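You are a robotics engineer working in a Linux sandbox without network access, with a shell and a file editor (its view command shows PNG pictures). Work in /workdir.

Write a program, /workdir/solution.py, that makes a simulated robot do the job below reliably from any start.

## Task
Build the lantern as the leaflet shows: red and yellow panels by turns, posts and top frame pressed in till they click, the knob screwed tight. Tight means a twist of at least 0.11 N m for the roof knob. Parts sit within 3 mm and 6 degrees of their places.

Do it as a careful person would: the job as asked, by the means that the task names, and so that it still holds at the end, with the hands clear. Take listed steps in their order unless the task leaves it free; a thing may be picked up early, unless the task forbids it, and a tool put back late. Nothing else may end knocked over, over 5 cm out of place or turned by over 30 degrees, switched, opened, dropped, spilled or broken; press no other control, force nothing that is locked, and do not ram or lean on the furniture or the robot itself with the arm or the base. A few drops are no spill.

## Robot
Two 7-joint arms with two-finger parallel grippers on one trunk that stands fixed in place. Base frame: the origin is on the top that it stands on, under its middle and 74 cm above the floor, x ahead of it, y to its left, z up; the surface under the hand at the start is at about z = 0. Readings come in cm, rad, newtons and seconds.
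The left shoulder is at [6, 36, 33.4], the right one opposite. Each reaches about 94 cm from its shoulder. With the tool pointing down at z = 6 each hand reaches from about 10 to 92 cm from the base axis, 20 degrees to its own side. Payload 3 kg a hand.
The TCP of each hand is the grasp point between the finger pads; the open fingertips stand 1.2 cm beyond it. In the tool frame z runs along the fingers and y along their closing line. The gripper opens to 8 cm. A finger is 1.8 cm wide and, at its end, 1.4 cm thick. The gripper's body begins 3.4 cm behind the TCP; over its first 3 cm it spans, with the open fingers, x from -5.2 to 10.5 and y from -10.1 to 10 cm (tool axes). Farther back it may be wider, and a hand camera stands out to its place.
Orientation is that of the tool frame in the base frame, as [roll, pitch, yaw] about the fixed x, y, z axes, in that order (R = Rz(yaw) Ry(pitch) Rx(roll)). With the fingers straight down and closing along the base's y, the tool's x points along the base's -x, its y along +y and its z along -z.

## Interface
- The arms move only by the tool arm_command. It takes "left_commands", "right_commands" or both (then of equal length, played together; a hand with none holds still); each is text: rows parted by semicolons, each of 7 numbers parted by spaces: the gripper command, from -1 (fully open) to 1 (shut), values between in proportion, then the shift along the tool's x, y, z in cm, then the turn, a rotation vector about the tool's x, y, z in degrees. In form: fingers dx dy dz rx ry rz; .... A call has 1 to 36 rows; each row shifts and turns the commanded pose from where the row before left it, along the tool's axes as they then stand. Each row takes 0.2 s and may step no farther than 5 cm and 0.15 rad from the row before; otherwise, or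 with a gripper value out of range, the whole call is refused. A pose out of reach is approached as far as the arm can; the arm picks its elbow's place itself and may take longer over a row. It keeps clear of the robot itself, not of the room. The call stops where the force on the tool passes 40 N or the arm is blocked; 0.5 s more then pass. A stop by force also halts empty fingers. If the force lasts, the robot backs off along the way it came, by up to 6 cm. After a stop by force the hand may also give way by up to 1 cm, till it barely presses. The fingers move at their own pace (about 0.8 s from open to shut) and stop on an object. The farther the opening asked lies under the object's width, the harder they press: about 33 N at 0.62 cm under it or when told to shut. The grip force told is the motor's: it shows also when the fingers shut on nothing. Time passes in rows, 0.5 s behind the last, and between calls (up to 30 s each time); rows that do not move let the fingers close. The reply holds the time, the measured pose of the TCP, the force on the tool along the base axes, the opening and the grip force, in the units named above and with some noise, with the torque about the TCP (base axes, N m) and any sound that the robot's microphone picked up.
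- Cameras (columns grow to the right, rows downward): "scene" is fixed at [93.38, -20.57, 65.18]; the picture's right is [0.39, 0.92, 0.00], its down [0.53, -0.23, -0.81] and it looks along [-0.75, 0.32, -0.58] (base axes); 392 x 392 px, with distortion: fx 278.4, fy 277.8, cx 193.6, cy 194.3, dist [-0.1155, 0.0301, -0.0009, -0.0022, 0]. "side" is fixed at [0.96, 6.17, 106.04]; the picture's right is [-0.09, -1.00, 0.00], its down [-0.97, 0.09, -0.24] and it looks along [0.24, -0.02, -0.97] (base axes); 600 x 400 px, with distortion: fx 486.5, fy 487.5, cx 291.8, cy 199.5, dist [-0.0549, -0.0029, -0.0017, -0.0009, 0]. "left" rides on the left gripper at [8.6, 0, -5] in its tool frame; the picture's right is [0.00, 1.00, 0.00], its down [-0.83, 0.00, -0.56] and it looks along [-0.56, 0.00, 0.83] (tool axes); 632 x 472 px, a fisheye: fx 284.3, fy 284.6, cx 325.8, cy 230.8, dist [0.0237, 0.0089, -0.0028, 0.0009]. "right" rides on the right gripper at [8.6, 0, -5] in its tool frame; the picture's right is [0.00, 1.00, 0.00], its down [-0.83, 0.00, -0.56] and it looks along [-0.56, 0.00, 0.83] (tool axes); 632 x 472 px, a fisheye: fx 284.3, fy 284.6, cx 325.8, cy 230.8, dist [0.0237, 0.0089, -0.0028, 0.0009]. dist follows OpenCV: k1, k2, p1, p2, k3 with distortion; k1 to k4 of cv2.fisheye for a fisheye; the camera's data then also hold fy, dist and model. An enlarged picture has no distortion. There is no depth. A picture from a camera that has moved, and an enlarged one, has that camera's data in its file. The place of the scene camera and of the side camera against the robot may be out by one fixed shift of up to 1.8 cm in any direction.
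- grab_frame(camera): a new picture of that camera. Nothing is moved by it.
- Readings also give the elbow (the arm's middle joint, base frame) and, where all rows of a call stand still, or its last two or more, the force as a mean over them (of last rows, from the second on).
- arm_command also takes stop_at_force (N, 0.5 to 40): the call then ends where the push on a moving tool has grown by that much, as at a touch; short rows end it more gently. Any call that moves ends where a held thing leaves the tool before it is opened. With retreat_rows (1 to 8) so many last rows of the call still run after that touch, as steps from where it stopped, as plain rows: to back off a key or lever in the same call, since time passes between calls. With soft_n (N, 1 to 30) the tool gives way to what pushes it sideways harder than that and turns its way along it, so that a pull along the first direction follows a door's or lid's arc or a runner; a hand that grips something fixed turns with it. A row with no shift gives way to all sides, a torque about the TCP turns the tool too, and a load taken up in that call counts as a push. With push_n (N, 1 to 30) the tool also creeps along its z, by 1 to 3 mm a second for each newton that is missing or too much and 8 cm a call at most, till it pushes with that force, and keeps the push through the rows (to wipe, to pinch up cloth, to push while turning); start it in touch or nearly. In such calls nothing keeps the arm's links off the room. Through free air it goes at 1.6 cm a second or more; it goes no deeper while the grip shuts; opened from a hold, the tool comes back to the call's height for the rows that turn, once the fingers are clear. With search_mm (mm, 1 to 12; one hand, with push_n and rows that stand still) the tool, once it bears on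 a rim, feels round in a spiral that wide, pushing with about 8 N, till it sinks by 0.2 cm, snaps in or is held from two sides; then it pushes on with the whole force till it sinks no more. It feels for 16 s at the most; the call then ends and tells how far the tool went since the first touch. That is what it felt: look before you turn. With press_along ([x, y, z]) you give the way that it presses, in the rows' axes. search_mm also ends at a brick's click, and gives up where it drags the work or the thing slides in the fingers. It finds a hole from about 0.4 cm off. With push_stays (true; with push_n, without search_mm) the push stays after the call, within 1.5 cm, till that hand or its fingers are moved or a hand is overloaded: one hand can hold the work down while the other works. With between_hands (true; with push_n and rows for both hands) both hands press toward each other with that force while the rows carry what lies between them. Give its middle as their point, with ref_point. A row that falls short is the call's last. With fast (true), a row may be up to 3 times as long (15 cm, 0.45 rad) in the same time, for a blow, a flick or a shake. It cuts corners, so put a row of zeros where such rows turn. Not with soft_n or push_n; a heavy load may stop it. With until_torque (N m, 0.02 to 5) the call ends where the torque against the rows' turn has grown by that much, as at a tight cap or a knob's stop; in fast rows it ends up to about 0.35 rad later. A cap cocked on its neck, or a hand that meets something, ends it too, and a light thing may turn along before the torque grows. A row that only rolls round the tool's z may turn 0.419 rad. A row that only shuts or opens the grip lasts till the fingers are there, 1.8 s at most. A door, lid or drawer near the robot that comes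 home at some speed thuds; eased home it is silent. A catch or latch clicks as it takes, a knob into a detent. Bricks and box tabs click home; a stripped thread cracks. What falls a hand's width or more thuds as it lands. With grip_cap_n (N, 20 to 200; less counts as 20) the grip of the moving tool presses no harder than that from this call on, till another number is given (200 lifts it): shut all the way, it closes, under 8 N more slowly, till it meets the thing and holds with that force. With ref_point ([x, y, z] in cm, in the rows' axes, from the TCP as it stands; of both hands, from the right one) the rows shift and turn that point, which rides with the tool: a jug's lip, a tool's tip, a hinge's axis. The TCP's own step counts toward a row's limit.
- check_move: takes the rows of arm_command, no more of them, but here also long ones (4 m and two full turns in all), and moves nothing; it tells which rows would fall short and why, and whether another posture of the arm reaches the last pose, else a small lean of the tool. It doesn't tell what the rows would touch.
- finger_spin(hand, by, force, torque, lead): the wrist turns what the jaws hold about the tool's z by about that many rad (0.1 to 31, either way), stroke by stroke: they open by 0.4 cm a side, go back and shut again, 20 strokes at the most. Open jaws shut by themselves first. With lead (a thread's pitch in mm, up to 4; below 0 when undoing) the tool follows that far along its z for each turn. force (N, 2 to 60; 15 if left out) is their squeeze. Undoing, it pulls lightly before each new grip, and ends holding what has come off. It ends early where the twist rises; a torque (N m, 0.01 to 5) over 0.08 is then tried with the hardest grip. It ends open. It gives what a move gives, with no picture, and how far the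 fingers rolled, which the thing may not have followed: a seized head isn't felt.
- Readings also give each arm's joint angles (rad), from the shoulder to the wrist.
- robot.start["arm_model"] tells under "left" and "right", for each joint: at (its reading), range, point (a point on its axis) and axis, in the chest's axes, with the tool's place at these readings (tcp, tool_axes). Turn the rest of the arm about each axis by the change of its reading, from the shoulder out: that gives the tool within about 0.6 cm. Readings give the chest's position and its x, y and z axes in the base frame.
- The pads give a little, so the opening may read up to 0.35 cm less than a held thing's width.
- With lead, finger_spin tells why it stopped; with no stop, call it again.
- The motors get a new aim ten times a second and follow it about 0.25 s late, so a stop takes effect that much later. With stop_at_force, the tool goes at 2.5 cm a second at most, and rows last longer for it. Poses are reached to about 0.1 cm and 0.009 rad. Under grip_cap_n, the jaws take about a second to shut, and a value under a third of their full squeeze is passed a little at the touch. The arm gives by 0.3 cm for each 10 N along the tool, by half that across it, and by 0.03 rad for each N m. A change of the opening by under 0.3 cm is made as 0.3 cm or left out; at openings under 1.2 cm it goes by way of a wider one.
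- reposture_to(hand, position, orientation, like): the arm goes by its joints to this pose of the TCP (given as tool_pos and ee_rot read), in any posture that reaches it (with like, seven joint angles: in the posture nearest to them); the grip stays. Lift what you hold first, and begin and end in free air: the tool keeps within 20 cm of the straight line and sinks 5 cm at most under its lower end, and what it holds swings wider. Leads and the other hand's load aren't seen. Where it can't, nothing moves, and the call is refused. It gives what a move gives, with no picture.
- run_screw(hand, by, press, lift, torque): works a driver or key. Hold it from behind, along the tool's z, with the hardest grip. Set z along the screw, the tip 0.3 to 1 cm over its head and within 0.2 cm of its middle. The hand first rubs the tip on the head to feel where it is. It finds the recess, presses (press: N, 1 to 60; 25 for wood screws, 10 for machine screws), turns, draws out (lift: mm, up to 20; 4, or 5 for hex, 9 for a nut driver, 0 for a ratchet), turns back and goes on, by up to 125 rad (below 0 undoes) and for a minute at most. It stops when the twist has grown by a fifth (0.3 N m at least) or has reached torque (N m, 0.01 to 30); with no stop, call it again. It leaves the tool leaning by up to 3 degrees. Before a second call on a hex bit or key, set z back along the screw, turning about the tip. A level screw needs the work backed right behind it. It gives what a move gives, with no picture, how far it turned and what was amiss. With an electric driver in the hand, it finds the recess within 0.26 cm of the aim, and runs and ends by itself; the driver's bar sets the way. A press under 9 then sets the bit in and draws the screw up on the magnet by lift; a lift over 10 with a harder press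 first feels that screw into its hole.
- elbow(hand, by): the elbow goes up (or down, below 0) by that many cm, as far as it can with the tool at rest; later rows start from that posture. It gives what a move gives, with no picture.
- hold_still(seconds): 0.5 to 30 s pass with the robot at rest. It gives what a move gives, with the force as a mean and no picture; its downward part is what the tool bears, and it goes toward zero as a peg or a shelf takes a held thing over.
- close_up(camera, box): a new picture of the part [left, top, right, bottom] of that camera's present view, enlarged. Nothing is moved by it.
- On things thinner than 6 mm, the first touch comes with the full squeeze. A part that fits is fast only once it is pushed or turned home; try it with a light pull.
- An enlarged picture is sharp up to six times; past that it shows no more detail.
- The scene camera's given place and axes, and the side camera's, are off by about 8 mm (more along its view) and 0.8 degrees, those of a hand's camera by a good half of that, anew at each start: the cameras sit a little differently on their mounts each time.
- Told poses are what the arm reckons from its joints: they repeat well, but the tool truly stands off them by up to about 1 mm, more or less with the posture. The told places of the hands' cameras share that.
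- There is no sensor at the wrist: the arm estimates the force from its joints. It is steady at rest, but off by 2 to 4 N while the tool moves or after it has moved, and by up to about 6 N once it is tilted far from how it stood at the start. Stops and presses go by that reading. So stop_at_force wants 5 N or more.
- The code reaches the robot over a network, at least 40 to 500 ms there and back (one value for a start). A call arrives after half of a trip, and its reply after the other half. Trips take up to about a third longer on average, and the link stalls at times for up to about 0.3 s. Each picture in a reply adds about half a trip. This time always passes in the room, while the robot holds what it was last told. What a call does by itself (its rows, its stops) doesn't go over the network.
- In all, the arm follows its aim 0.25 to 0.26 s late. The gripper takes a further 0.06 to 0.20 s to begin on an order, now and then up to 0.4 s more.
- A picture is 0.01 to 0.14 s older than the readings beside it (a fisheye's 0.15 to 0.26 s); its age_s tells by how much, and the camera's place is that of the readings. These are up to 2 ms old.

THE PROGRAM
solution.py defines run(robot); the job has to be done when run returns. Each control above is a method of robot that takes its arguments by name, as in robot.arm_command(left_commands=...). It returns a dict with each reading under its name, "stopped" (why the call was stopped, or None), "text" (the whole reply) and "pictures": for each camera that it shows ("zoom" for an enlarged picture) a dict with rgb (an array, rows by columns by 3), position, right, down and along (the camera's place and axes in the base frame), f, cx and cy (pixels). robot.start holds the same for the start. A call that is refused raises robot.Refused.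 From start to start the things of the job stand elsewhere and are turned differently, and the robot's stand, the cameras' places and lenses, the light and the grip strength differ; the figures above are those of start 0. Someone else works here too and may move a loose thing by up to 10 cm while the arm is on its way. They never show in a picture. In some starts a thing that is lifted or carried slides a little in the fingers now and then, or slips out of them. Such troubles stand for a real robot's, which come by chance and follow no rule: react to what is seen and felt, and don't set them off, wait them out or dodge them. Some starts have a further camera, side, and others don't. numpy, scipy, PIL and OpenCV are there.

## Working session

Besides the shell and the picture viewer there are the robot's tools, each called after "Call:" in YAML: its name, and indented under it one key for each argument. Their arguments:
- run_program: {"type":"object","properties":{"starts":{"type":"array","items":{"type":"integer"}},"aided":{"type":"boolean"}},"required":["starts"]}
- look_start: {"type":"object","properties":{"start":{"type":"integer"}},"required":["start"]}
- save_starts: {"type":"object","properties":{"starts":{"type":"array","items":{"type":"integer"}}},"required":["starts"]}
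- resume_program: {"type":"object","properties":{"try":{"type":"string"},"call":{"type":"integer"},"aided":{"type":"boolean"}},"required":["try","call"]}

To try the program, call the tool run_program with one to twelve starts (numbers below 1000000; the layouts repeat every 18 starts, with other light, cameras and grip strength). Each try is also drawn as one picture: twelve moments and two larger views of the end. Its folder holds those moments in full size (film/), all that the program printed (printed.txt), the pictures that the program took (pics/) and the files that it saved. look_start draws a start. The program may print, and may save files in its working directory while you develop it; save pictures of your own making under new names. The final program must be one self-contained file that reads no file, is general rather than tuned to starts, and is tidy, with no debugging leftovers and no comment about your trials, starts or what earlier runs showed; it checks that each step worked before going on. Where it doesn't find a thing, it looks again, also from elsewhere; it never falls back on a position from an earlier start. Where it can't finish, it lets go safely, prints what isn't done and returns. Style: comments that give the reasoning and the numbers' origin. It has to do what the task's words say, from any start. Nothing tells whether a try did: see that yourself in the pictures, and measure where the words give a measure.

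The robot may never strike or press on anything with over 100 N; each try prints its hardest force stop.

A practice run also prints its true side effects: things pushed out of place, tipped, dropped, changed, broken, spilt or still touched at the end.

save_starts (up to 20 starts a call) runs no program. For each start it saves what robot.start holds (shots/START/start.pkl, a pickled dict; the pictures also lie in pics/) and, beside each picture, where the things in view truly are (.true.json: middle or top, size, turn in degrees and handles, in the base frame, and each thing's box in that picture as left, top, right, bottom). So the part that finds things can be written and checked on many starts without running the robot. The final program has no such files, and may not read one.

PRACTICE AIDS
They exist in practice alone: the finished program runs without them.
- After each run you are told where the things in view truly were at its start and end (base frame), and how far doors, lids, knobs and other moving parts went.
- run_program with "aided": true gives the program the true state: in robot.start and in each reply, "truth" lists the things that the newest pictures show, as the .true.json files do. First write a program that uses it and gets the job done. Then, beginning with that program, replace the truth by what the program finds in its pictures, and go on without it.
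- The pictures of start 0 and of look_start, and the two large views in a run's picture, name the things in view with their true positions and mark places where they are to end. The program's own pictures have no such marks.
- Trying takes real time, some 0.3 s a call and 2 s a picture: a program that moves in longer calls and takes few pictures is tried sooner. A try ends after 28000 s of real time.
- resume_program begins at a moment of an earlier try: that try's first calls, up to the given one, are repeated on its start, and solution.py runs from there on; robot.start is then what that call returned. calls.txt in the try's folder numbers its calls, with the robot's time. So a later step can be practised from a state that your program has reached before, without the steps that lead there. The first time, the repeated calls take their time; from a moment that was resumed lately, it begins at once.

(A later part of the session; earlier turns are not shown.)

View /workdir/runs/036_start69/film.png

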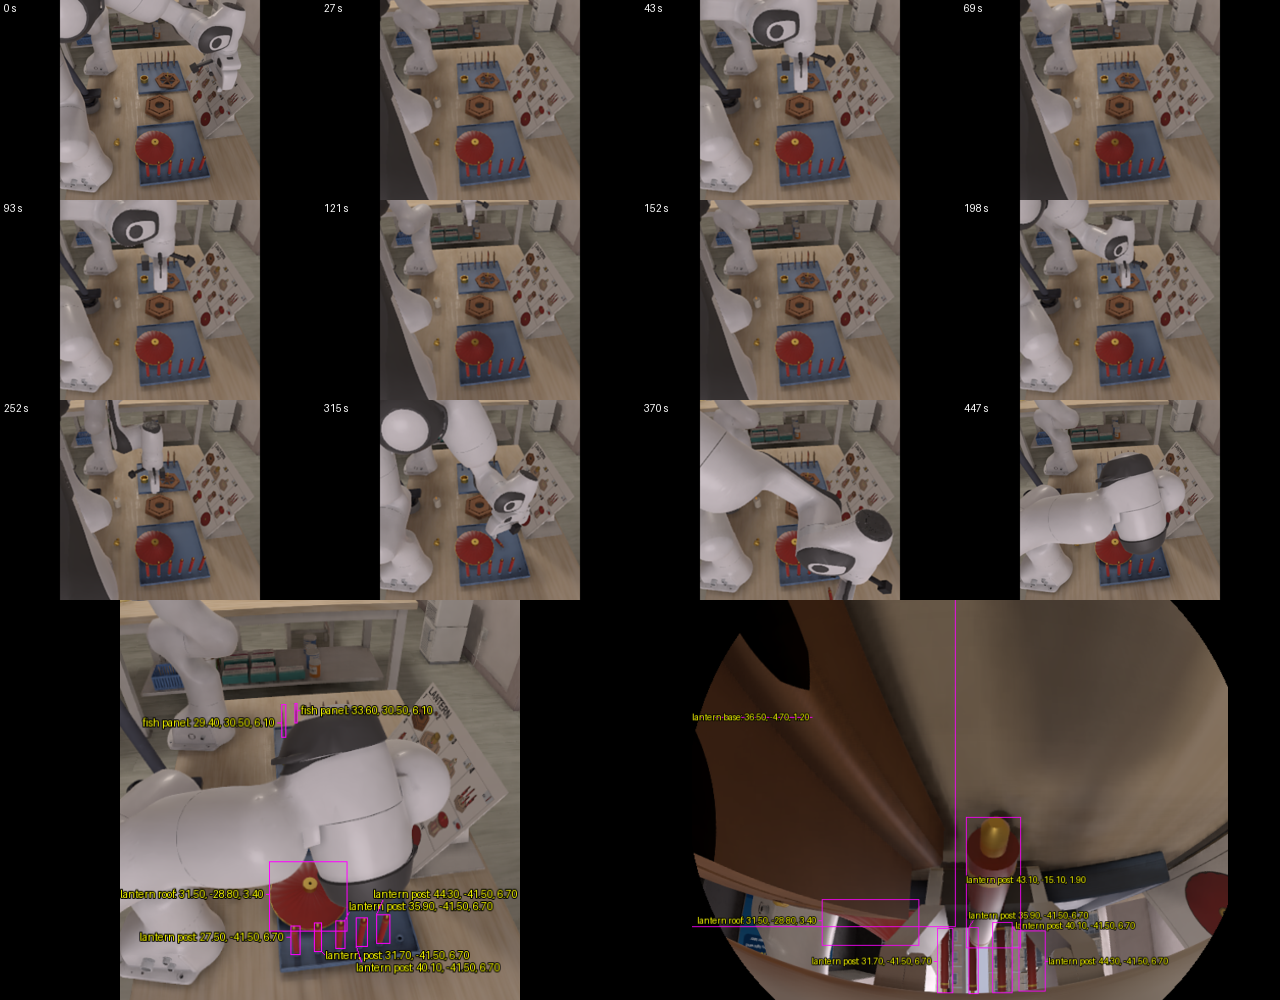

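```bash
cd /workdir; wc -l src/*.py; ls runs | tail -20; cat /tmp/s3.txt | tail -40; nproc; free -g
```

```text
   121 src/1_geometry.py
   257 src/2_vision.py
   293 src/3_kinds.py
   321 src/4_finding.py
   287 src/5_arm.py
   447 src/6_planner.py
   616 src/7_job.py
  2342 total
033_start3
033_start4
034_start37
034_start38
034_start40
034_start41
034_start43
034_start44
034_start46
034_start48
034_start49
034_start51
035_start54
035_start64
035_start83
035_start89
036_start56
036_start58
036_start59
036_start69
L5 post 1 (34.36 -33.00 2.60 t90.0 h-130 y50) lantern [ 39. -11.] moves 1  1s
L0 post 3 (24.89 -33.99 2.50 t90.0 h-120 y60) lantern [32.  5.] moves 1  3s
L11 post 1 (55.80 -36.73 2.10 t90.0 h-71 y109) lantern [36.  6.] moves 1  2s
L11 post 2 (34.95 -27.24 2.70 t90.0 h-103 y77) lantern [36.  6.] moves 1  3s
L16 post 0 (47.03 2.56 2.40 t90.0 h91 y-89) lantern [39.  0.] moves 1  3s
L16 red panel 2 (41.91 17.95 2.05 t90.0 h15 y-120) lantern [39.  0.] moves 2  1s
L4 post 5 (33.33 -22.18 1.80 t90.0 h179 y-1) lantern [ 39. -11.] moves 2  4s
L7 red panel 0 (42.63 5.53 2.05 t90.0 h-21 y-156) lantern [33. -5.] moves 4  2s
      red paneNONE (42.63 5.53 2.05 t90.0 h-21 y-156)
        in the way yellow panel (45.54 30.46 0.60 T0.0 y89.9)
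      yellow p 420 WAY 8.3 left (45.54 30.46 9.50 t0.0 h-90 y90) -> (41.34 30.47 9.50 t0.0 h90 y-90) False 0.3
      red pane 421 WAY 35.0 left (41.70 5.89 3.24 t30.0 h-21 y-21) -> (42.25 50.10 1.59 t30.0 h-60 y-60) False 4.4
      red pane 421 WAY 23.3 left (37.95 57.55 1.61 t50.0 h120 y120) -> (46.75 30.46 10.20 t40.0 h-0 y180) False 4.4
      red pane 422 WAY 1.7 left (45.54 30.46 9.50 t0.0 h-90 y90) -> (27.85 -5.29 10.10 t0.0 h92 y-88) True 0.3
L9 yellow panel 2 (29.20 12.34 2.65 t90.0 h-110 y115) lantern [27.  6.] moves 2  1s
L3 yellow panel 2 (38.55 34.32 2.55 t90.0 h-53 y172) lantern [34. -0.] moves 2  2s
L4 post 3 (42.25 -20.82 3.00 t90.0 h-111 y69) lantern [ 39. -11.] moves 1  1s
L12 yellow panel 2 (36.39 22.53 2.05 t90.0 h-63 y162) lantern [32. -1.] moves 2  1s
L10 yellow panel 2 (21.22 24.04 0.75 t90.0 h-113 y112) lantern [31.  4.] moves 2  1s
L14 post 2 (35.32 -16.54 3.00 t90.0 h-54 y126) lantern [ 35. -10.] moves 0 FAIL 6s
      post    NONE (35.32 -16.54 3.00 t90.0 h-54 y126)
        in the way None None
      post    NONE (35.32 -16.54 3.00 t90.0 h-54 y126)
        in the way None None
      post    NONE (35.32 -16.54 3.00 t90.0 h-54 y126)
        in the way None None
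      post    NONE (35.32 -16.54 3.00 t90.0 h-54 y126)
        in the way None None
      post    NONE (35.32 -16.54 3.00 t90.0 h-54 y126)
L13 red panel 1 (41.01 3.89 0.15 t90.0 h167 y32) lantern [40. -6.] moves 2  1s
L3 yellow panel 1 (42.01 43.62 1.85 t90.0 h28 y-107) lantern [34. -0.] moves 3  2s
L15 yellow panel 0 (42.96 26.14 2.05 t90.0 h70 y-65) lantern [37. -5.] moves 3  2s
L6 red panel 2 (26.62 34.10 2.55 t90.0 h52 y-83) lantern [36.  0.] moves 4  4s
      red paneNONE (26.62 34.10 2.55 t90.0 h52 y-83)
        in the way yellow panel (45.63 35.56 0.60 T0.0 y90.0)
      yellow p 441 WAY 8.4 left (45.63 35.56 9.50 t0.0 h90 y-90) -> (41.43 35.56 9.50 t0.0 h90 y-90) False 0.3
      red pane 442 WAY 35.2 right (25.09 32.12 3.59 t10.0 h52 y52) -> (16.00 9.00 1.44 t10.0 h90 y90) False 4.4
      red pane 443 WAY 25.3 left (16.00 1.90 1.49 t10.0 h-90 y90) -> (46.72 35.56 10.20 t80.0 h0 y0) False 4.4
      red pane 444 WAY 1.7 left (45.63 35.56 9.50 t0.0 h90 y-90) -> (38.12 4.95 10.10 t0.0 h-27 y153) True 0.3
L0 yellow panel 0 (42.66 35.04 2.05 t90.0 h22 y-113) lantern [32.  5.] moves 3  2s
2
               total        used        free      shared  buff/cache   available
Mem:               3           0           3           0           0           3
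Swap:              0           0           0
```

```bash
cd /workdir; cat src/1_geometry.py src/2_vision.py
```

```text
"""Builds the hexagonal lantern in the leaflet's order.

    holder, candle, six posts, three red panels, three yellow panels, top frame, roof, knob

Every part goes through the same cycle: find it, measure it from close by, choose an arm and a grip
that suit both the pick and the place, measure it again in the fingers, lower it by feel and check
that it sits. A part that no single grip can bring home is first set down where a better grip is
possible. All seeing is done with the two hand cameras, which are calibrated on the lantern's base.

Lengths are in cm, angles in degrees unless said otherwise, and poses are 4 x 4 matrices.
"""
import heapq
import itertools
from collections import namedtuple

import cv2
import numpy as np
from scipy.optimize import least_squares
from scipy.spatial.distance import cdist
from scipy.spatial.transform import Rotation

RANDOM = np.random.default_rng(0)
UP = np.array([0.0, 0.0, 1.0])
inverse = np.linalg.inv


# ------------------------------------------------------------------------------------------------
# Poses
# ------------------------------------------------------------------------------------------------

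def shift(x=0.0, y=0.0, z=0.0):
    pose = np.eye(4)
    pose[:3, 3] = x, y, z
    return pose


def turn(axis, degrees):
    """A turn about the axis "x", "y" or "z"."""
    i, j = {"x": (1, 2), "y": (2, 0), "z": (0, 1)}[axis]
    cos, sin = np.cos(np.radians(degrees)), np.sin(np.radians(degrees))
    pose = np.eye(4)
    pose[i, i], pose[i, j], pose[j, i], pose[j, j] = cos, -sin, sin, cos
    return pose


def apply(pose, points):
    """Points carried by one pose, or by each of a stack of poses."""
    return points @ np.swapaxes(pose[..., :3, :3], -1, -2) + pose[..., None, :3, 3]


def nudged(pose, step):
    """The pose shifted by step[:3] and turned about its own origin by step[3:] (rad), both in the
    outer frame's axes. A stack of steps gives a stack of poses."""
    step = np.asarray(step, float)
    out = np.broadcast_to(pose, step.shape[:-1] + (4, 4)).copy()
    out[..., :3, :3] = Rotation.from_rotvec(step[..., 3:]).as_matrix() @ pose[:3, :3]
    out[..., :3, 3] += step[..., :3]
    return out


def step_between(start, end):
    """The step with which `nudged` turns one pose into the other."""
    rotation = Rotation.from_matrix(end[:3, :3] @ start[:3, :3].T)
    return np.r_[end[:3, 3] - start[:3, 3], rotation.as_rotvec()]


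def subdivided(poses, distance, degrees):
    """The poses with so many put in between that no step is longer than the limits."""
    out = [poses[0]]
    for start, end in zip(poses, poses[1:]):
        step = step_between(start, end)
        count = 1 + int(max(length(step[:3]) / distance, np.degrees(length(step[3:])) / degrees))
        out += list(nudged(start, np.outer(np.arange(1, count + 1) / count, step)))
    return np.array(out)


def spread(across, up, tilt, yaw):
    """Standard deviations of a step: horizontal and vertical in cm, tilt and yaw in degrees."""
    return np.r_[across, across, up, np.radians([tilt, tilt, yaw])]


def length(vectors):
    return np.linalg.norm(vectors, axis=-1)


def unit(vectors):
    return vectors / (length(vectors)[..., None] + 1e-12)


def angle_between(a, b):
    return np.degrees(np.arccos(np.clip(unit(a) @ unit(b), -1, 1)))


def heading(vector):
    return np.degrees(np.arctan2(vector[1], vector[0]))


def wrapped(degrees, period=360):
    return (degrees + period / 2) % period - period / 2


def circle(radius, height, count, phase=0.0):
    angles = np.radians(phase + np.arange(count) * 360 / count)
    return np.c_[radius * np.cos(angles), radius * np.sin(angles), np.full(count, float(height))]


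def lattice(xs, ys, zs):
    return np.array(list(itertools.product(xs, ys, zs)), float)


def balls(points, radius):
    """Spheres as rows of x, y, z, radius. Obstacles and things that block a view are made of them."""
    return np.c_[points, np.full(len(points), radius)]


def moved_balls(pose, spheres):
    return np.c_[apply(pose, spheres[:, :3]), spheres[:, 3]]


NO_BALLS = np.zeros((0, 4))


# ------------------------------------------------------------------------------------------------
# Pictures, and fitting a part's edges to them
# ------------------------------------------------------------------------------------------------

class View:
    """One picture of a hand camera, whole (fisheye) or enlarged (pinhole)."""

    def __init__(self, picture, mount):
        self.picture = picture
        # The blur takes out the grain; the offset keeps colour ratios sane in black places.
        self.rgb = cv2.GaussianBlur(picture["rgb"].astype(np.float32), (0, 0), 1.0) + 4
        axes = np.array([picture["right"], picture["down"], picture["along"]]).T
        self.told = shift(*picture["position"])
        self.told[:3, :3] = Rotation.from_matrix(axes).as_matrix()
        self.blockers = NO_BALLS        # parts of the robot that stand in the picture
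        self.palm = np.zeros(3)         # the normal of the plane through the eye behind which the palm hides all
        self.remount(mount)

    def remount(self, mount):
        """`mount` is the step from the told to the true camera pose, in the camera's own axes."""
        self.pose = self.told @ nudged(np.eye(4), mount)
        self.eye = self.pose[:3, 3]

    def pixels(self, local):
        """Where points given in the camera's frame show in the picture."""
        p = self.picture
        if p.get("model") == "fisheye":
            off_axis = np.hypot(local[..., 0], local[..., 1]) + 1e-9
            theta = np.arctan2(off_axis, local[..., 2])
            scale = theta * np.polyval([*p["dist"][::-1], 1], theta ** 2) / off_axis
        else:
            scale = 1 / np.maximum(local[..., 2], 1e-3)
        return np.stack([p["cx"] + p["f"] * local[..., 0] * scale,
                         p["cy"] + p.get("fy", p["f"]) * local[..., 1] * scale], -1)

    def project(self, points):
        return self.pixels((points - self.eye) @ self.pose[:3, :3])

    def inside(self, pixels, border=4):
        size = np.array(self.rgb.shape[1::-1])
        return np.all((pixels > border) & (pixels < size - border), axis=-1)

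    def sees(self, points, spheres):
        """Which points are hidden neither by the robot nor by the spheres."""
        return ((points - self.eye) @ self.palm >= 0) & ~hidden(self.eye, points, np.vstack([spheres, self.blockers]))

    def usable(self, pixels):
        """Leaves out a whole picture's black corners and the palm, which fills it from row 410 on."""
        if self.picture.get("model") != "fisheye":
            return self.inside(pixels)
        centre = self.picture["cx"], self.picture["cy"]
        return self.inside(pixels) & (length(pixels - centre) < 300) & (pixels[..., 1] < 410)


def sample(image, pixels):
    """Interpolated values at a 2-D array of pixels. OpenCV takes at most 32767 rows at a time."""
    return np.concatenate([cv2.remap(image, part, None, cv2.INTER_LINEAR, borderMode=cv2.BORDER_REPLICATE)
                           for part in np.array_split(pixels.astype(np.float32), 1 + len(pixels) // 30000)])


def hidden(eye, points, spheres):
    """Which points lie behind one of the spheres, as seen from the eye."""
    rays, centres = points - eye, spheres[:, :3] - eye
    along = unit(rays) @ centres.T
    missed_by = (centres ** 2).sum(1) - along ** 2
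    in_front = (along > 0) & (along < length(rays)[:, None] - spheres[:, 3])
    return (in_front & (missed_by < spheres[:, 3] ** 2)).any(1)


# Points on a model's edges, the edge's direction there, the way across it, and the weights of
# red, green and blue whose sum rises that way.
Edges = namedtuple("Edges", "points along across contrast")

# Weights for the contrasts that occur. Each uses the colour that the inner side lacks the most.
OFF_GOLD = (-0.5, -0.5, 1.0)
OFF_RED = (-1.0, 1.0, 0.0)          # also off the red-brown wood
OFF_WARM = (-1.0, 0.0, 1.0)
OFF_DARK = (0.4, 0.4, 0.2)
OFF_DARK_RIM = (-0.3, 0.7, 0.3)
ONTO_RED = (1.0, -1.0, 0.0)


def edges(points, along, across, contrast):
    return Edges(points, *(np.broadcast_to(np.asarray(v, float), points.shape)
                           for v in (along, across, contrast)))


def joined(parts):
    return Edges(*(np.vstack(column) for column in zip(*parts)))


def chosen(parts, keep):
    return Edges(*(column[keep] for column in parts))


def moved_edges(pose, parts):
    axes = pose[:3, :3].T
    return Edges(apply(pose, parts.points), parts.along @ axes, parts.across @ axes, parts.contrast)


def ring(radius, height, contrast, count=16):
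    out = circle(1, 0, count)
    return edges(circle(radius, height, count), np.cross(UP, out), out, contrast)


def line(start, end, across, contrast, count=8):
    start, end = np.array(start, float), np.array(end, float)
    return edges(np.linspace(start, end, count), unit(end - start), across, contrast)


def sixfold(*parts):
    return joined([moved_edges(turn("z", 60 * k), part) for k in range(6) for part in parts])


def silhouette(profile, eye, contrast, hexagon=False):
    """The outline of a turned solid, or of a hexagonal one with corners on its x axis, as seen from
    the eye. The profile lists (radius, height) from the bottom up."""
    radii, heights = np.array(profile, float).T
    if hexagon:
        parts = [sixfold(line([0.95 * r, 0.0866 * r, h], [0.55 * r, 0.7794 * r, h], UP, contrast))
                 for r, h in profile]
    else:
        parts = [ring(r, h, contrast, int(np.clip(24 * r, 12, 60))) for r, h in profile if r > 0.1]
        for (r0, h0), (r1, h1) in zip(profile, profile[1:]):
            # A cone's two outline generators are where a plane through the eye touches it.
            cosine = (r0 + (r1 - r0) * (eye[2] - h0) / (h1 - h0)) / (length(eye[:2]) + 1e-9)
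            for side in (-1, 1) if abs(cosine) < 1 and h1 - h0 > 0.2 else ():
                around = heading(eye) + side * np.degrees(np.arccos(cosine))
                low, high = circle(r0, h0, 1, around)[0], circle(r1, h1, 1, around)[0]
                parts.append(line(0.9 * low + 0.1 * high, 0.1 * low + 0.9 * high, UP, contrast,
                                  int(np.clip(3 * (h1 - h0), 3, 24))))
    points, along, _, weights = joined(parts)
    sight = unit(points - eye)
    across = unit(np.cross(along, sight))
    depths = np.sinh(np.linspace(-6, 6, 161)) * 0.05      # dense near the edge, out to 10 cm

    def strikes(side):
        ray = (points + side * across)[:, None] + sight[:, None] * depths[:, None]
        radius = length(ray[..., :2])
        if hexagon:
            radius = (ray @ circle(1 / 0.866, 0, 6, 30).T).max(-1)
        return (radius < np.interp(ray[..., 2], heights, radii, left=-1, right=-1)).any(1)

    # A candidate is on the outline if a ray just to one side strikes the solid and the other misses.
    ahead, behind = strikes(0.03), strikes(-0.03)
    return chosen(Edges(points, along, across * np.where(ahead, -1, 1)[:, None], weights), ahead != behind)


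# step: the fitted parameters; doubt: their standard deviations; share: the part of the visible
# model edges that the pictures confirm; count: how many edge points do so.
Fit = namedtuple("Fit", "step doubt share count")

EDGE_MIN = 0.06         # the least relative colour change that counts as an edge; grain gives 0.02
EDGE_NOISE = 3.0        # px; well above the scatter, as model errors are shared by many points


def edge_responses(view, pixels, normals, contrast, reach, signed):
    """How strongly each edge shows at offsets of -reach ... reach px along its normal."""
    offsets = np.arange(-reach - 1.5, reach + 1.51, 0.5)
    track = pixels[:, None] + offsets[:, None] * normals[:, None]
    beside = (normals[:, ::-1] * [-1, 1])[:, None]
    colours = sum(sample(view.rgb, track + k * beside) for k in (-2, 0, 2))
    # Dividing by the local mean makes the response independent of the light, while a step in it
    # stays symmetric, so that its middle is the edge.
    mean = cv2.blur(colours, (25, 1), borderType=cv2.BORDER_REPLICATE)[:, 3:-3]
    change = ((colours[:, 6:] - colours[:, :-6]) / mean * contrast[:, None]).sum(2)
    return change if signed else np.abs(change)


def best_basin(votes, slopes):
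    """The parameters, in sigmas, that put the most edge points on their votes. A population narrows
    in from coarse to fine; half of its steps slide a single edge far while the others stay put."""
    count, rows, centre = slopes.shape[1], np.arange(len(votes)), votes.shape[1] // 2
    slides = unit(slopes @ inverse(np.eye(count) + slopes.T @ slopes))
    elite = np.zeros((1, count))
    for scatter in 1.3 * 0.6 ** np.arange(12):
        slack = 2 * int(max(1.0, 0.3 * scatter * np.median(length(slopes)))) + 1
        widened = cv2.blur(cv2.dilate(votes, np.ones((1, slack))), (slack, 1))
        steps = np.vstack([scatter * RANDOM.normal(size=(600, count)),
                           1.3 * RANDOM.normal(size=(600, 1)) * RANDOM.choice(slides, 600)])
        tries = np.vstack([elite, RANDOM.choice(elite, len(steps)) + steps])
        columns = np.clip(np.rint(2 * tries @ slopes.T).astype(int) + centre, 0, 2 * centre)
        elite = tries[np.argsort(0.004 * (tries ** 2).sum(1) - widened[rows, columns].mean(1))[:20]]
    return elite[0]


def fit_edges(kind, views, placing, sigma, spheres=NO_BALLS):
    """Fits the parameters of `placing(step, view)`, the kind's pose in the view's camera frame.

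    `sigma` tells how far each parameter may be off. A random search over that range finds the
    basin, so that no edge is taken for its neighbour; Gauss-Newton rounds then finish."""
    count = len(sigma)

    def measure(scaled, reach):
        """Per edge point: its responses, and how far (px) one sigma of each parameter moves it."""
        responses, slopes = [], []
        for view in views:
            local = placing(scaled * sigma, view)
            model = kind.outline(inverse(local)[:3, 3])
            seen = view.inside(view.pixels(apply(local, model.points)))
            seen &= view.sees(apply(view.pose @ local, model.points), spheres)
            if not seen.any():
                continue
            points, along, across, contrast = chosen(model, seen)
            pixels, ahead, outside = (view.pixels(apply(local, points + 0.01 * d))
                                      for d in (0, along, across))
            normals = unit((ahead - pixels)[:, ::-1] * [1, -1])
            normals *= np.sign(((outside - pixels) * normals).sum(1))[:, None]
            probes = np.array([placing((scaled + 0.01 * e) * sigma, view) for e in np.eye(count)])
            slopes.append(((view.pixels(apply(probes, points)) - pixels) * normals).sum(2).T / 0.01)
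            responses.append(edge_responses(view, pixels, normals, contrast, reach, kind.signed))
        return (np.vstack(responses), np.vstack(slopes)) if slopes else (None, None)

    scaled, reach = np.zeros(count), 90
    failure = Fit(scaled, sigma, 0.0, 0)
    responses, slopes = measure(scaled, reach)
    if responses is None:
        return failure
    scaled = best_basin(np.clip(responses / (4 * EDGE_MIN) - 0.2, 0, 1).astype(np.float32), slopes)
    for reach in (8, 5, 4, 3):
        responses, slopes = measure(scaled, reach)
        if responses is None:
            return failure
        offsets = np.arange(-reach, reach + 0.1, 0.5)
        peak = 1 + np.argmax((responses * np.exp(-0.5 * (offsets / reach) ** 2))[:, 1:-1], 1)
        before, top, after = (responses[np.arange(len(peak)), peak + k] for k in (-1, 0, 1))
        found = offsets[peak] + 0.5 * np.clip((before - after) / (2 * (before - 2 * top + after) - 1e-9), -1, 1)
        change = np.zeros(count)
        for _ in range(6):
            error = found - slopes @ change
            weight = (top > EDGE_MIN) / (1 + (error / (0.25 * reach)) ** 2) / EDGE_NOISE ** 2
            normal = slopes.T @ (weight[:, None] * slopes) + np.eye(count)
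            change = np.linalg.solve(normal, slopes.T @ (weight * found) - scaled)
        scaled = scaled + change
    good = (top > EDGE_MIN) & (np.abs(error) < 1.5)
    return Fit(scaled * sigma, np.sqrt(np.diag(inverse(normal))) * sigma, good.mean(), int(good.sum()))


def fit_pose(kind, pose, views, sigma, spheres=NO_BALLS, frame=None):
    """The kind's pose near the given one that fits the views best, and the fit itself.

    `sigma` holds for the frame, by default a level one at the part's foot and turned with it. An
    arm's true place is off by up to 0.1 cm with its posture, so each further view may shift by that."""
    if frame is None:
        frame = shift(*pose[:3, 3]) @ turn("z", heading(pose[:3, 0]))
    within = inverse(frame) @ pose

    def stepped(step):
        return frame @ nudged(np.eye(4), step[:6]) @ within

    def placing(step, view):
        shifts = np.r_[0, 0, 0, step[6:]].reshape(-1, 3)
        return inverse(view.pose) @ shift(*shifts[views.index(view)]) @ stepped(step)

    fit = fit_edges(kind, views, placing, np.r_[sigma, np.full(3 * len(views) - 3, 0.1)], spheres)
    return stepped(fit.step), fit
```

```bash
cd /workdir; cat src/3_kinds.py
```

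```text
# ------------------------------------------------------------------------------------------------
# The things on the table. All sizes were measured in enlarged pictures. Each thing's frame has its
# origin in the middle of its foot, z up, and x through a corner or along the width.
# ------------------------------------------------------------------------------------------------

def band(radius, low, high, eye, contrast):
    """The two borders of a painted band round a cylinder, on the side that faces the eye."""
    facing = circle(1, 0, 24) @ unit(eye * [1, 1, 0]) > 0.4
    return joined([chosen(ring(radius, height, contrast, 24)._replace(across=np.tile(way * UP, (24, 1))), facing)
                   for height, way in ((low, -1), (high, 1))])


def discs(radii, height, size):
    """Rings of spheres that fill a flat round body."""
    return np.vstack([balls(circle(r, height, max(1, int(4.5 * r / size))), size) for r in radii])


def column(radius, low, high):
    return balls(lattice([0], [0], np.linspace(low, high, 2 + int((high - low) / radius))), radius)


def rectangle(half_x, half_y, height, count):
    run = np.linspace(-1, 1, count)
    return np.vstack([lattice(run * half_x, [-half_y, half_y], [height]),
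                      lattice([-half_x, half_x], run * half_y, [height])])


def lying(axis_height, slope=0.0):
    """The rest pose of a round part on its side, its foot's middle at the given height."""
    return shift(0, 0, axis_height) @ turn("y", 90 + slope)


def upside_down(height):
    return shift(0, 0, height) @ turn("y", 180)


STANDING = np.eye(4)
ALL_ROUND = tuple(range(0, 360, 15))

# A place to take a part: a frame on it with y along the closing line, the part's width there, the
# turns of that frame about the part's axis that are as good, and how much the grip is disliked.
Grip = namedtuple("Grip", "frame width spins cost")

# How a part goes home: how far it sinks from the first touch, the height above its seat from which
# it is aimed, the push (N), and whether it clicks.
Fitting = namedtuple("Fitting", "depth hover force clicks")


def grips(heights, width, spins=ALL_ROUND, cost=0.0):
    """The first height is the best. Higher ones hold less deep, but keep the hand farther from what is below."""
    return [Grip(shift(0, 0, height), width, spins, cost + np.clip(2 * (height - heights[0]), 0, 3)
                 + 0.3 * max(0, heights[0] - height)) for height in heights]


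class Kind:
    """marks: (colour, +1 or -1, points) where a colour should or should not show.
    colours: all that it shows, so that no other thing is found in it.
    rests: the poses in which it can lie on a flat top. period: its symmetry about z (0: round).
    twins: turns that leave its colours where they are, so that only its edges tell them apart.
    spare_grips: further places to take it once it has fallen."""
    colours = ("red", "brown", "gold", "amber", "straw")
    rests, twins, spare_grips = (STANDING,), (), []
    period = 0
    signed = True       # whether its edges have a known bright side

    @property
    def middle(self):
        return self.spheres[:, :3].mean(0)

    @property
    def small(self):
        """Small parts may land in any of several ways."""
        return len(self.rests) > 1

    def centred(self, rest):
        """The rest pose with the part's middle over the origin."""
        return shift(*-apply(rest, self.middle[None])[0, :2]) @ rest

    def outline(self, eye):
        """The edges that show from the eye, all in the kind's own frame."""
        raise NotImplementedError

    def facing(self, poses, eyes):
        """How well it shows from the eye: 1, or down to 0 for a flat thing that is seen edge-on."""
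        return 1.0


class Tray(Kind):
    name, period = "tray", 180
    half, floor = (14.0, 14.25), 0.6
    marks = [("blue", 1, np.vstack([rectangle(13.5, 13.75, 0.9, 7), rectangle(11.5, 11.75, 0.6, 4)])),
             ("blue", -1, rectangle(14.7, 14.95, 0.9, 7))]
    spheres = balls(rectangle(13.8, 14.05, 1.15, 41), 0.4)


class Leaflet(Kind):
    """The board leans back at 57 degrees. Its frame lies under its top edge, x toward its back."""
    name, period = "leaflet", 360
    board = shift(-17.2) @ turn("y", -57)
    marks = [("pale", 1, apply(board, np.vstack([lattice([0.8, 30.7], np.linspace(-20, 20, 7), [0]),
                                                 lattice(np.linspace(3, 28, 5), [-20.3, 20.3], [0])]))),
             ("pale", -1, apply(board, np.vstack([lattice([-1.2], np.linspace(-20, 20, 9), [0]),
                                                  lattice([1, 4, 7], [-23, 23], [0])])))]
    spheres = balls(np.vstack([apply(board, lattice(np.linspace(1, 30.5, 15), np.linspace(-20, 20, 19), [-0.8])),
                               lattice(np.arange(-15, 2, 2.2), np.linspace(-20, 20, 19), [-1.0])]), 1.5)


class Base(Kind):
    name, period, colours = "base", 60, ("brown", "amber")
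    top = 2.4
    marks = [("brown", 1, np.vstack([circle(3.8, 2.4, 6), circle(7.2, 2.2, 6), circle(6.2, 2.2, 6, 30)])),
             ("brown", -1, np.vstack([circle(9.6, 0.6, 6), circle(8.4, 0.6, 6, 30)])),
             ("blue", -1, circle(3.2, 2.4, 6, 30))]
    spheres = discs([3.5, 5.4, 7.0], 1.2, 1.15)
    # The dark insides of the holes and slots begin below the 0.15 cm chamfers.
    openings = sixfold(moved_edges(shift(6), ring(0.41, 2.25, OFF_DARK, 12)),
                       *(moved_edges(turn("z", 30), line([5.196 + 0.18 * side, -1.9, 2.25],
                                                         [5.196 + 0.18 * side, 1.9, 2.25],
                                                         [side, 0, 0], OFF_DARK, 7)) for side in (-1, 1)))

    def outline(self, eye):
        return joined([self.openings, silhouette([(8.5, 0), (8.5, 1.1), (7.85, 1.11), (7.85, 2.3)], eye, OFF_WARM,
                                                 hexagon=True)])


class Holder(Kind):
    name, rests, twins = "candle holder", (STANDING, lying(2.25)), (upside_down(2.8),)
    marks = [("gold", 1, np.vstack([circle(1.9, 2.5, 8), circle(1.9, 0.3, 8)])),
             ("gold", -1, np.vstack([circle(3.4, 1.4, 10)]))]
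    spheres = np.vstack([discs([1.55], z, 0.7) for z in (0.7, 1.4, 2.1)])
    # The fingertips have to stay above the base, so the low grips serve only to move or turn it.
    grips = grips([2.6, 1.4, 0.4], 4.5) + grips([3.0], 4.5, cost=2.2)
    fitting = Fitting(1.2, 3.5, 10, False)

    def outline(self, eye):
        outside = silhouette([(2.15, 0), (2.25, 0.1), (2.25, 2.8)], eye, OFF_GOLD)
        return joined([outside, ring(1.89, 2.7, OFF_DARK, 30)]) if eye[2] > 4 else outside


class Candle(Kind):
    name, rests, signed = "candle", (STANDING, lying(1.8)), False
    # The body hardly differs from the table in colour, so the small flame has to give it away.
    marks = [("amber", 1, lattice([0], [0], [5.5, 5.9])),
             ("amber", -1, np.vstack([circle(1.4, 5.0, 8), circle(1.2, 1.0, 4)]))]
    spheres = np.vstack([discs([1.1], z, 0.7) for z in (0.7, 1.8, 3.0, 4.1)] + [column(0.45, 5.2, 6.6)])
    grips, spare_grips = grips([4.05, 4.6], 3.6), grips([2.5, 1.0], 3.6, cost=1.0)
    fitting = Fitting(2.5, 5.5, 12, False)

    def outline(self, eye):
        return silhouette([(1.7, 0), (1.8, 0.1), (1.8, 5.0)], eye, (-0.4, 0.2, 1.2))


class Post(Kind):
    name, rests, twins = "post", (STANDING, lying(0.6)), (upside_down(12.4),)
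    marks = [("red", 1, lattice([0], [0], np.linspace(2.6, 9.6, 8))),
             ("red", -1, np.vstack([circle(1.3, z, 4) for z in (3, 6, 9)])),
             ("red", -1, lattice([0], [0], [0.3, 11.9]))]
    spheres = np.vstack([column(0.6, 1.8, 10.6), column(0.4, 0.4, 1.0), column(0.3, 11.4, 11.8)])
    grips, spare_grips = grips([9.4, 10.0, 10.6], 1.2), grips([7.5, 5.0, 2.2], 1.2, cost=2.0)
    fitting = Fitting(1.2, 4.2, 22, True)   # it snaps at 13 to 15 N

    def outline(self, eye):
        whole = silhouette([(0.6, 1.2), (0.6, 11.2), (0.3, 11.21), (0.3, 11.85), (0.15, 12.1)], eye, OFF_RED)
        return joined([whole._replace(contrast=np.where(whole.points[:, 2:] > 11.205, OFF_GOLD, OFF_RED)),
                       band(0.62, 1.75, 2.1, eye, ONTO_RED), band(0.62, 10.25, 10.6, eye, ONTO_RED)])


class Panel(Kind):
    period = 180
    rests, twins = (STANDING, lying(0.15) @ turn("z", 90), lying(2.2)), (upside_down(12.1),)
    spheres = balls(lattice(np.linspace(-1.85, 1.85, 6), [0], np.linspace(0.35, 10.65, 15)), 0.35)
    # Only a grip on its faces fits between the posts. It is aimed from above their tops.
    spare_grips = grips([6.5, 4.0, 1.5], 0.3, (0, 180), 2.0) + grips([8.3, 7.0, 5.5, 4.0, 2.5, 1.0], 4.4, (90, 270), 3.0)
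    grips = grips([8.9, 9.6, 10.3], 0.3, (0, 180)) + grips([9.6, 10.3, 11.0], 4.4, (90, 270), 2.0)
    fitting = Fitting(1.2, 15.0, 12, False)

    def __init__(self, name, colour):
        self.name = name
        self.marks = [(colour, 1, lattice([-1.4, 1.4], [0], np.linspace(2.2, 9.9, 6))),
                      (colour, -1, np.vstack([lattice([-2.6, 2.6], [0], [3, 6, 9]),
                                              lattice([-1, 1], [0], [0.6, 11.5])]))]

    def facing(self, poses, eyes):
        sight = unit(eyes - poses[..., :3, 3] - 5.5 * poses[..., :3, 2])
        return np.clip((np.abs((sight * poses[..., :3, 1]).sum(-1)) - 0.1) / 0.25, 0, 1)

    def outline(self, eye):
        if abs(eye[1]) > 1.5:
            # The painted field in its dark rim shows the same whatever stands behind the panel.
            # The rim is wider at the foot, which tells the two ends apart.
            y, onto_rim = 0.15 * np.sign(eye[1]), (-0.8, -0.2, 0.0)
            return joined([line([x, y, 1.8], [x, y, 10.4], [x, 0, 0], onto_rim, 20) for x in (-1.94, 1.94)]
                          + [line([-1.6, y, 1.45], [1.6, y, 1.45], -UP, onto_rim, 10),
                             line([-1.6, y, 10.72], [1.6, y, 10.72], UP, onto_rim, 10),
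                             line([-1.8, y * np.sign(eye[2]), 0], [1.8, y * np.sign(eye[2]), 0], -UP, OFF_DARK_RIM, 14)])
        # Held by its faces, it shows its own hand's camera only the near side of its rim.
        x = 2.2 * np.sign(eye[0])
        return joined([line([x, y, 0.3], [x, y, 10.7], [0, y, 0], OFF_DARK_RIM, 18) for y in (-0.15, 0.15)]
                      + [line([x, -0.05, 0], [x, 0.05, 0], -UP, OFF_DARK_RIM, 10)])


class Frame(Kind):
    name, period, colours = "top frame", 60, ("brown", "gold", "amber")
    marks = [("brown", 1, np.vstack([circle(6.9, 0.8, 6), circle(5.5, 0.8, 6, 30)])),
             ("brown", -1, np.vstack([circle(8.6, 0.6, 6), circle(7.6, 0.6, 6, 30)])),
             ("brown", -1, circle(3.1, 0.7, 6, 30))]
    spheres = np.vstack([balls(sixfold(*(line([r, 0, 0.6], [r * 0.58, r * 0.72, 0.6], UP, UP, 6) for r in (5.7, 6.9)),
                                       line([1.6, 0, 0.6], [4.8, 0, 0.6], UP, UP, 4)).points, 0.6),
                         column(1.1, 1.1, 2.2), column(0.3, 3.4, 6.5)])
    grips, fitting = grips([3.7], 2.2), Fitting(1.0, 3.0, 35, True)
    holes = sixfold(moved_edges(shift(6), ring(0.35, 1.2, OFF_DARK, 12)))

    def outline(self, eye):
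        return joined([self.holes, silhouette([(7.6, 0), (7.6, 1.2)], eye, OFF_WARM, hexagon=True),
                       silhouette([(0.3, 3.6), (0.3, 6.8)], eye, OFF_GOLD)])


class Roof(Kind):
    name = "roof"
    marks = [("red", 1, np.vstack([circle(7.4, 0.6, 10), circle(4.0, 1.5, 6)])),
             ("red", -1, circle(9.6, 0.3, 12)),
             ("gold", 1, circle(0.9, 4.6, 4))]
    spheres = np.vstack([discs([r], z, size) for r, z, size in
                         ((8.0, 0.3, 0.5), (7.0, 0.2, 0.6), (5.8, 0.3, 0.7), (4.4, 0.6, 0.9), (2.6, 1.0, 1.3),
                          (0.8, 2.6, 0.7), (0.8, 3.9, 0.7))])
    grips, fitting = grips([4.6], 3.0), Fitting(3.0, 7.5, 15, False)

    def outline(self, eye):
        return joined([silhouette([(8.6, 0), (8.6, 0.35)], eye, OFF_WARM), ring(0.35, 4.6, OFF_DARK, 16),
                       silhouette([(1.5, 3.2), (1.5, 4.6)], eye, (0.3, -1.0, 0.6))])      # gold on red


class Knob(Kind):
    name, rests = "knob", (STANDING, lying(1.28))
    profile = [(0.86, 0), (1.28, 0.3), (1.28, 1.6), (0.5, 2.33), (0.75, 2.75), (0.63, 3.23), (0.02, 3.8)]
    marks = [("gold", 1, np.vstack([circle(0.9, 0.5, 4), circle(0.9, 1.4, 4, 45), lattice([0], [0], [2.4, 2.8, 3.2])])),
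             ("gold", -1, np.vstack([circle(2.1, 1.0, 6), circle(1.4, 3.0, 6), lattice([0], [0], [-0.8, 4.4])]))]
    spheres = np.vstack([discs([0.68], z, 0.6) for z in (0.6, 1.3)] + [column(0.7, 2.4, 3.0)])
    # A lying knob can also be taken from foot to tip, where its sides can't be reached.
    grips = grips([1.45, 1.9], 2.55) + [Grip(shift(0, 0, 1.9) @ turn("y", -90) @ turn("z", yaw), 3.8, (0,), 3.0)
                                        for yaw in (-90, 90)]
    fitting = Fitting(0.36, 2.5, 6, False)

    def outline(self, eye):
        return silhouette(self.profile, eye, OFF_GOLD)


TRAY, LEAFLET, BASE, HOLDER, CANDLE, POST = Tray(), Leaflet(), Base(), Holder(), Candle(), Post()
RED, YELLOW = Panel("red panel", "red"), Panel("yellow panel", "straw")
FRAME, ROOF, KNOB = Frame(), Roof(), Knob()

# The parts in the leaflet's order, with their seats on the base. The knob's is where its thread starts.
HOLES = [turn("z", 60 * k) @ shift(6, 0, 1.2) for k in range(6)]
SLOTS = [turn("z", 30 + 60 * k) @ shift(5.196, 0, 1.2) @ turn("z", 90) for k in range(6)]
STEPS = [(HOLDER, [shift(0, 0, 1.2)]), (CANDLE, [shift(0, 0, 1.5)]), (POST, HOLES), (RED, SLOTS[0::2]),
         (YELLOW, SLOTS[1::2]), (FRAME, [shift(0, 0, 12.4)]), (ROOF, [shift(0, 0, 13.6)]),
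         (KNOB, [shift(0, 0, 18.84)])]


class Upper(Kind):
    """A part whose foot is hidden up to some height."""

    def __init__(self, kind, height):
        self.kind, self.height, self.name, self.signed = kind, height, kind.name, kind.signed

    def outline(self, eye):
        whole = self.kind.outline(eye)
        return chosen(whole, whole.points[:, 2] >= self.height)


class Lantern(Kind):
    """The lantern as far as it is built; its parts are (kind, seat) pairs, the base first."""
    name, period = "lantern", 60

    def __init__(self, parts=((BASE, STANDING),)):
        self.parts = parts
        self.spheres = np.vstack([moved_balls(seat, kind.spheres) for kind, seat in parts])
        # Seen from above, the highest of the wide parts hides all under it.
        top, seat = [part for part in parts if part[0] in (BASE, FRAME, ROOF)][-1]
        self.marks = [(colour, sign, apply(seat, points)) for colour, sign, points in top.marks]
        self.shown = [(top, seat)]
        if top is BASE:
            # Against the red panels, only the posts' tops stand out.
            post = Upper(POST, 9.0) if parts[-1][0] in (RED, YELLOW) else POST
            self.shown += [(post, seat) for kind, seat in parts if kind is POST]

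    def has(self, kind, seat):
        return any(other is kind and length(place[:3, 3] - seat[:3, 3]) < 1 for other, place in self.parts)

    def outline(self, eye):
        return joined([moved_edges(seat, kind.outline(apply(inverse(seat), eye[None])[0]))
                       for kind, seat in self.shown])
```

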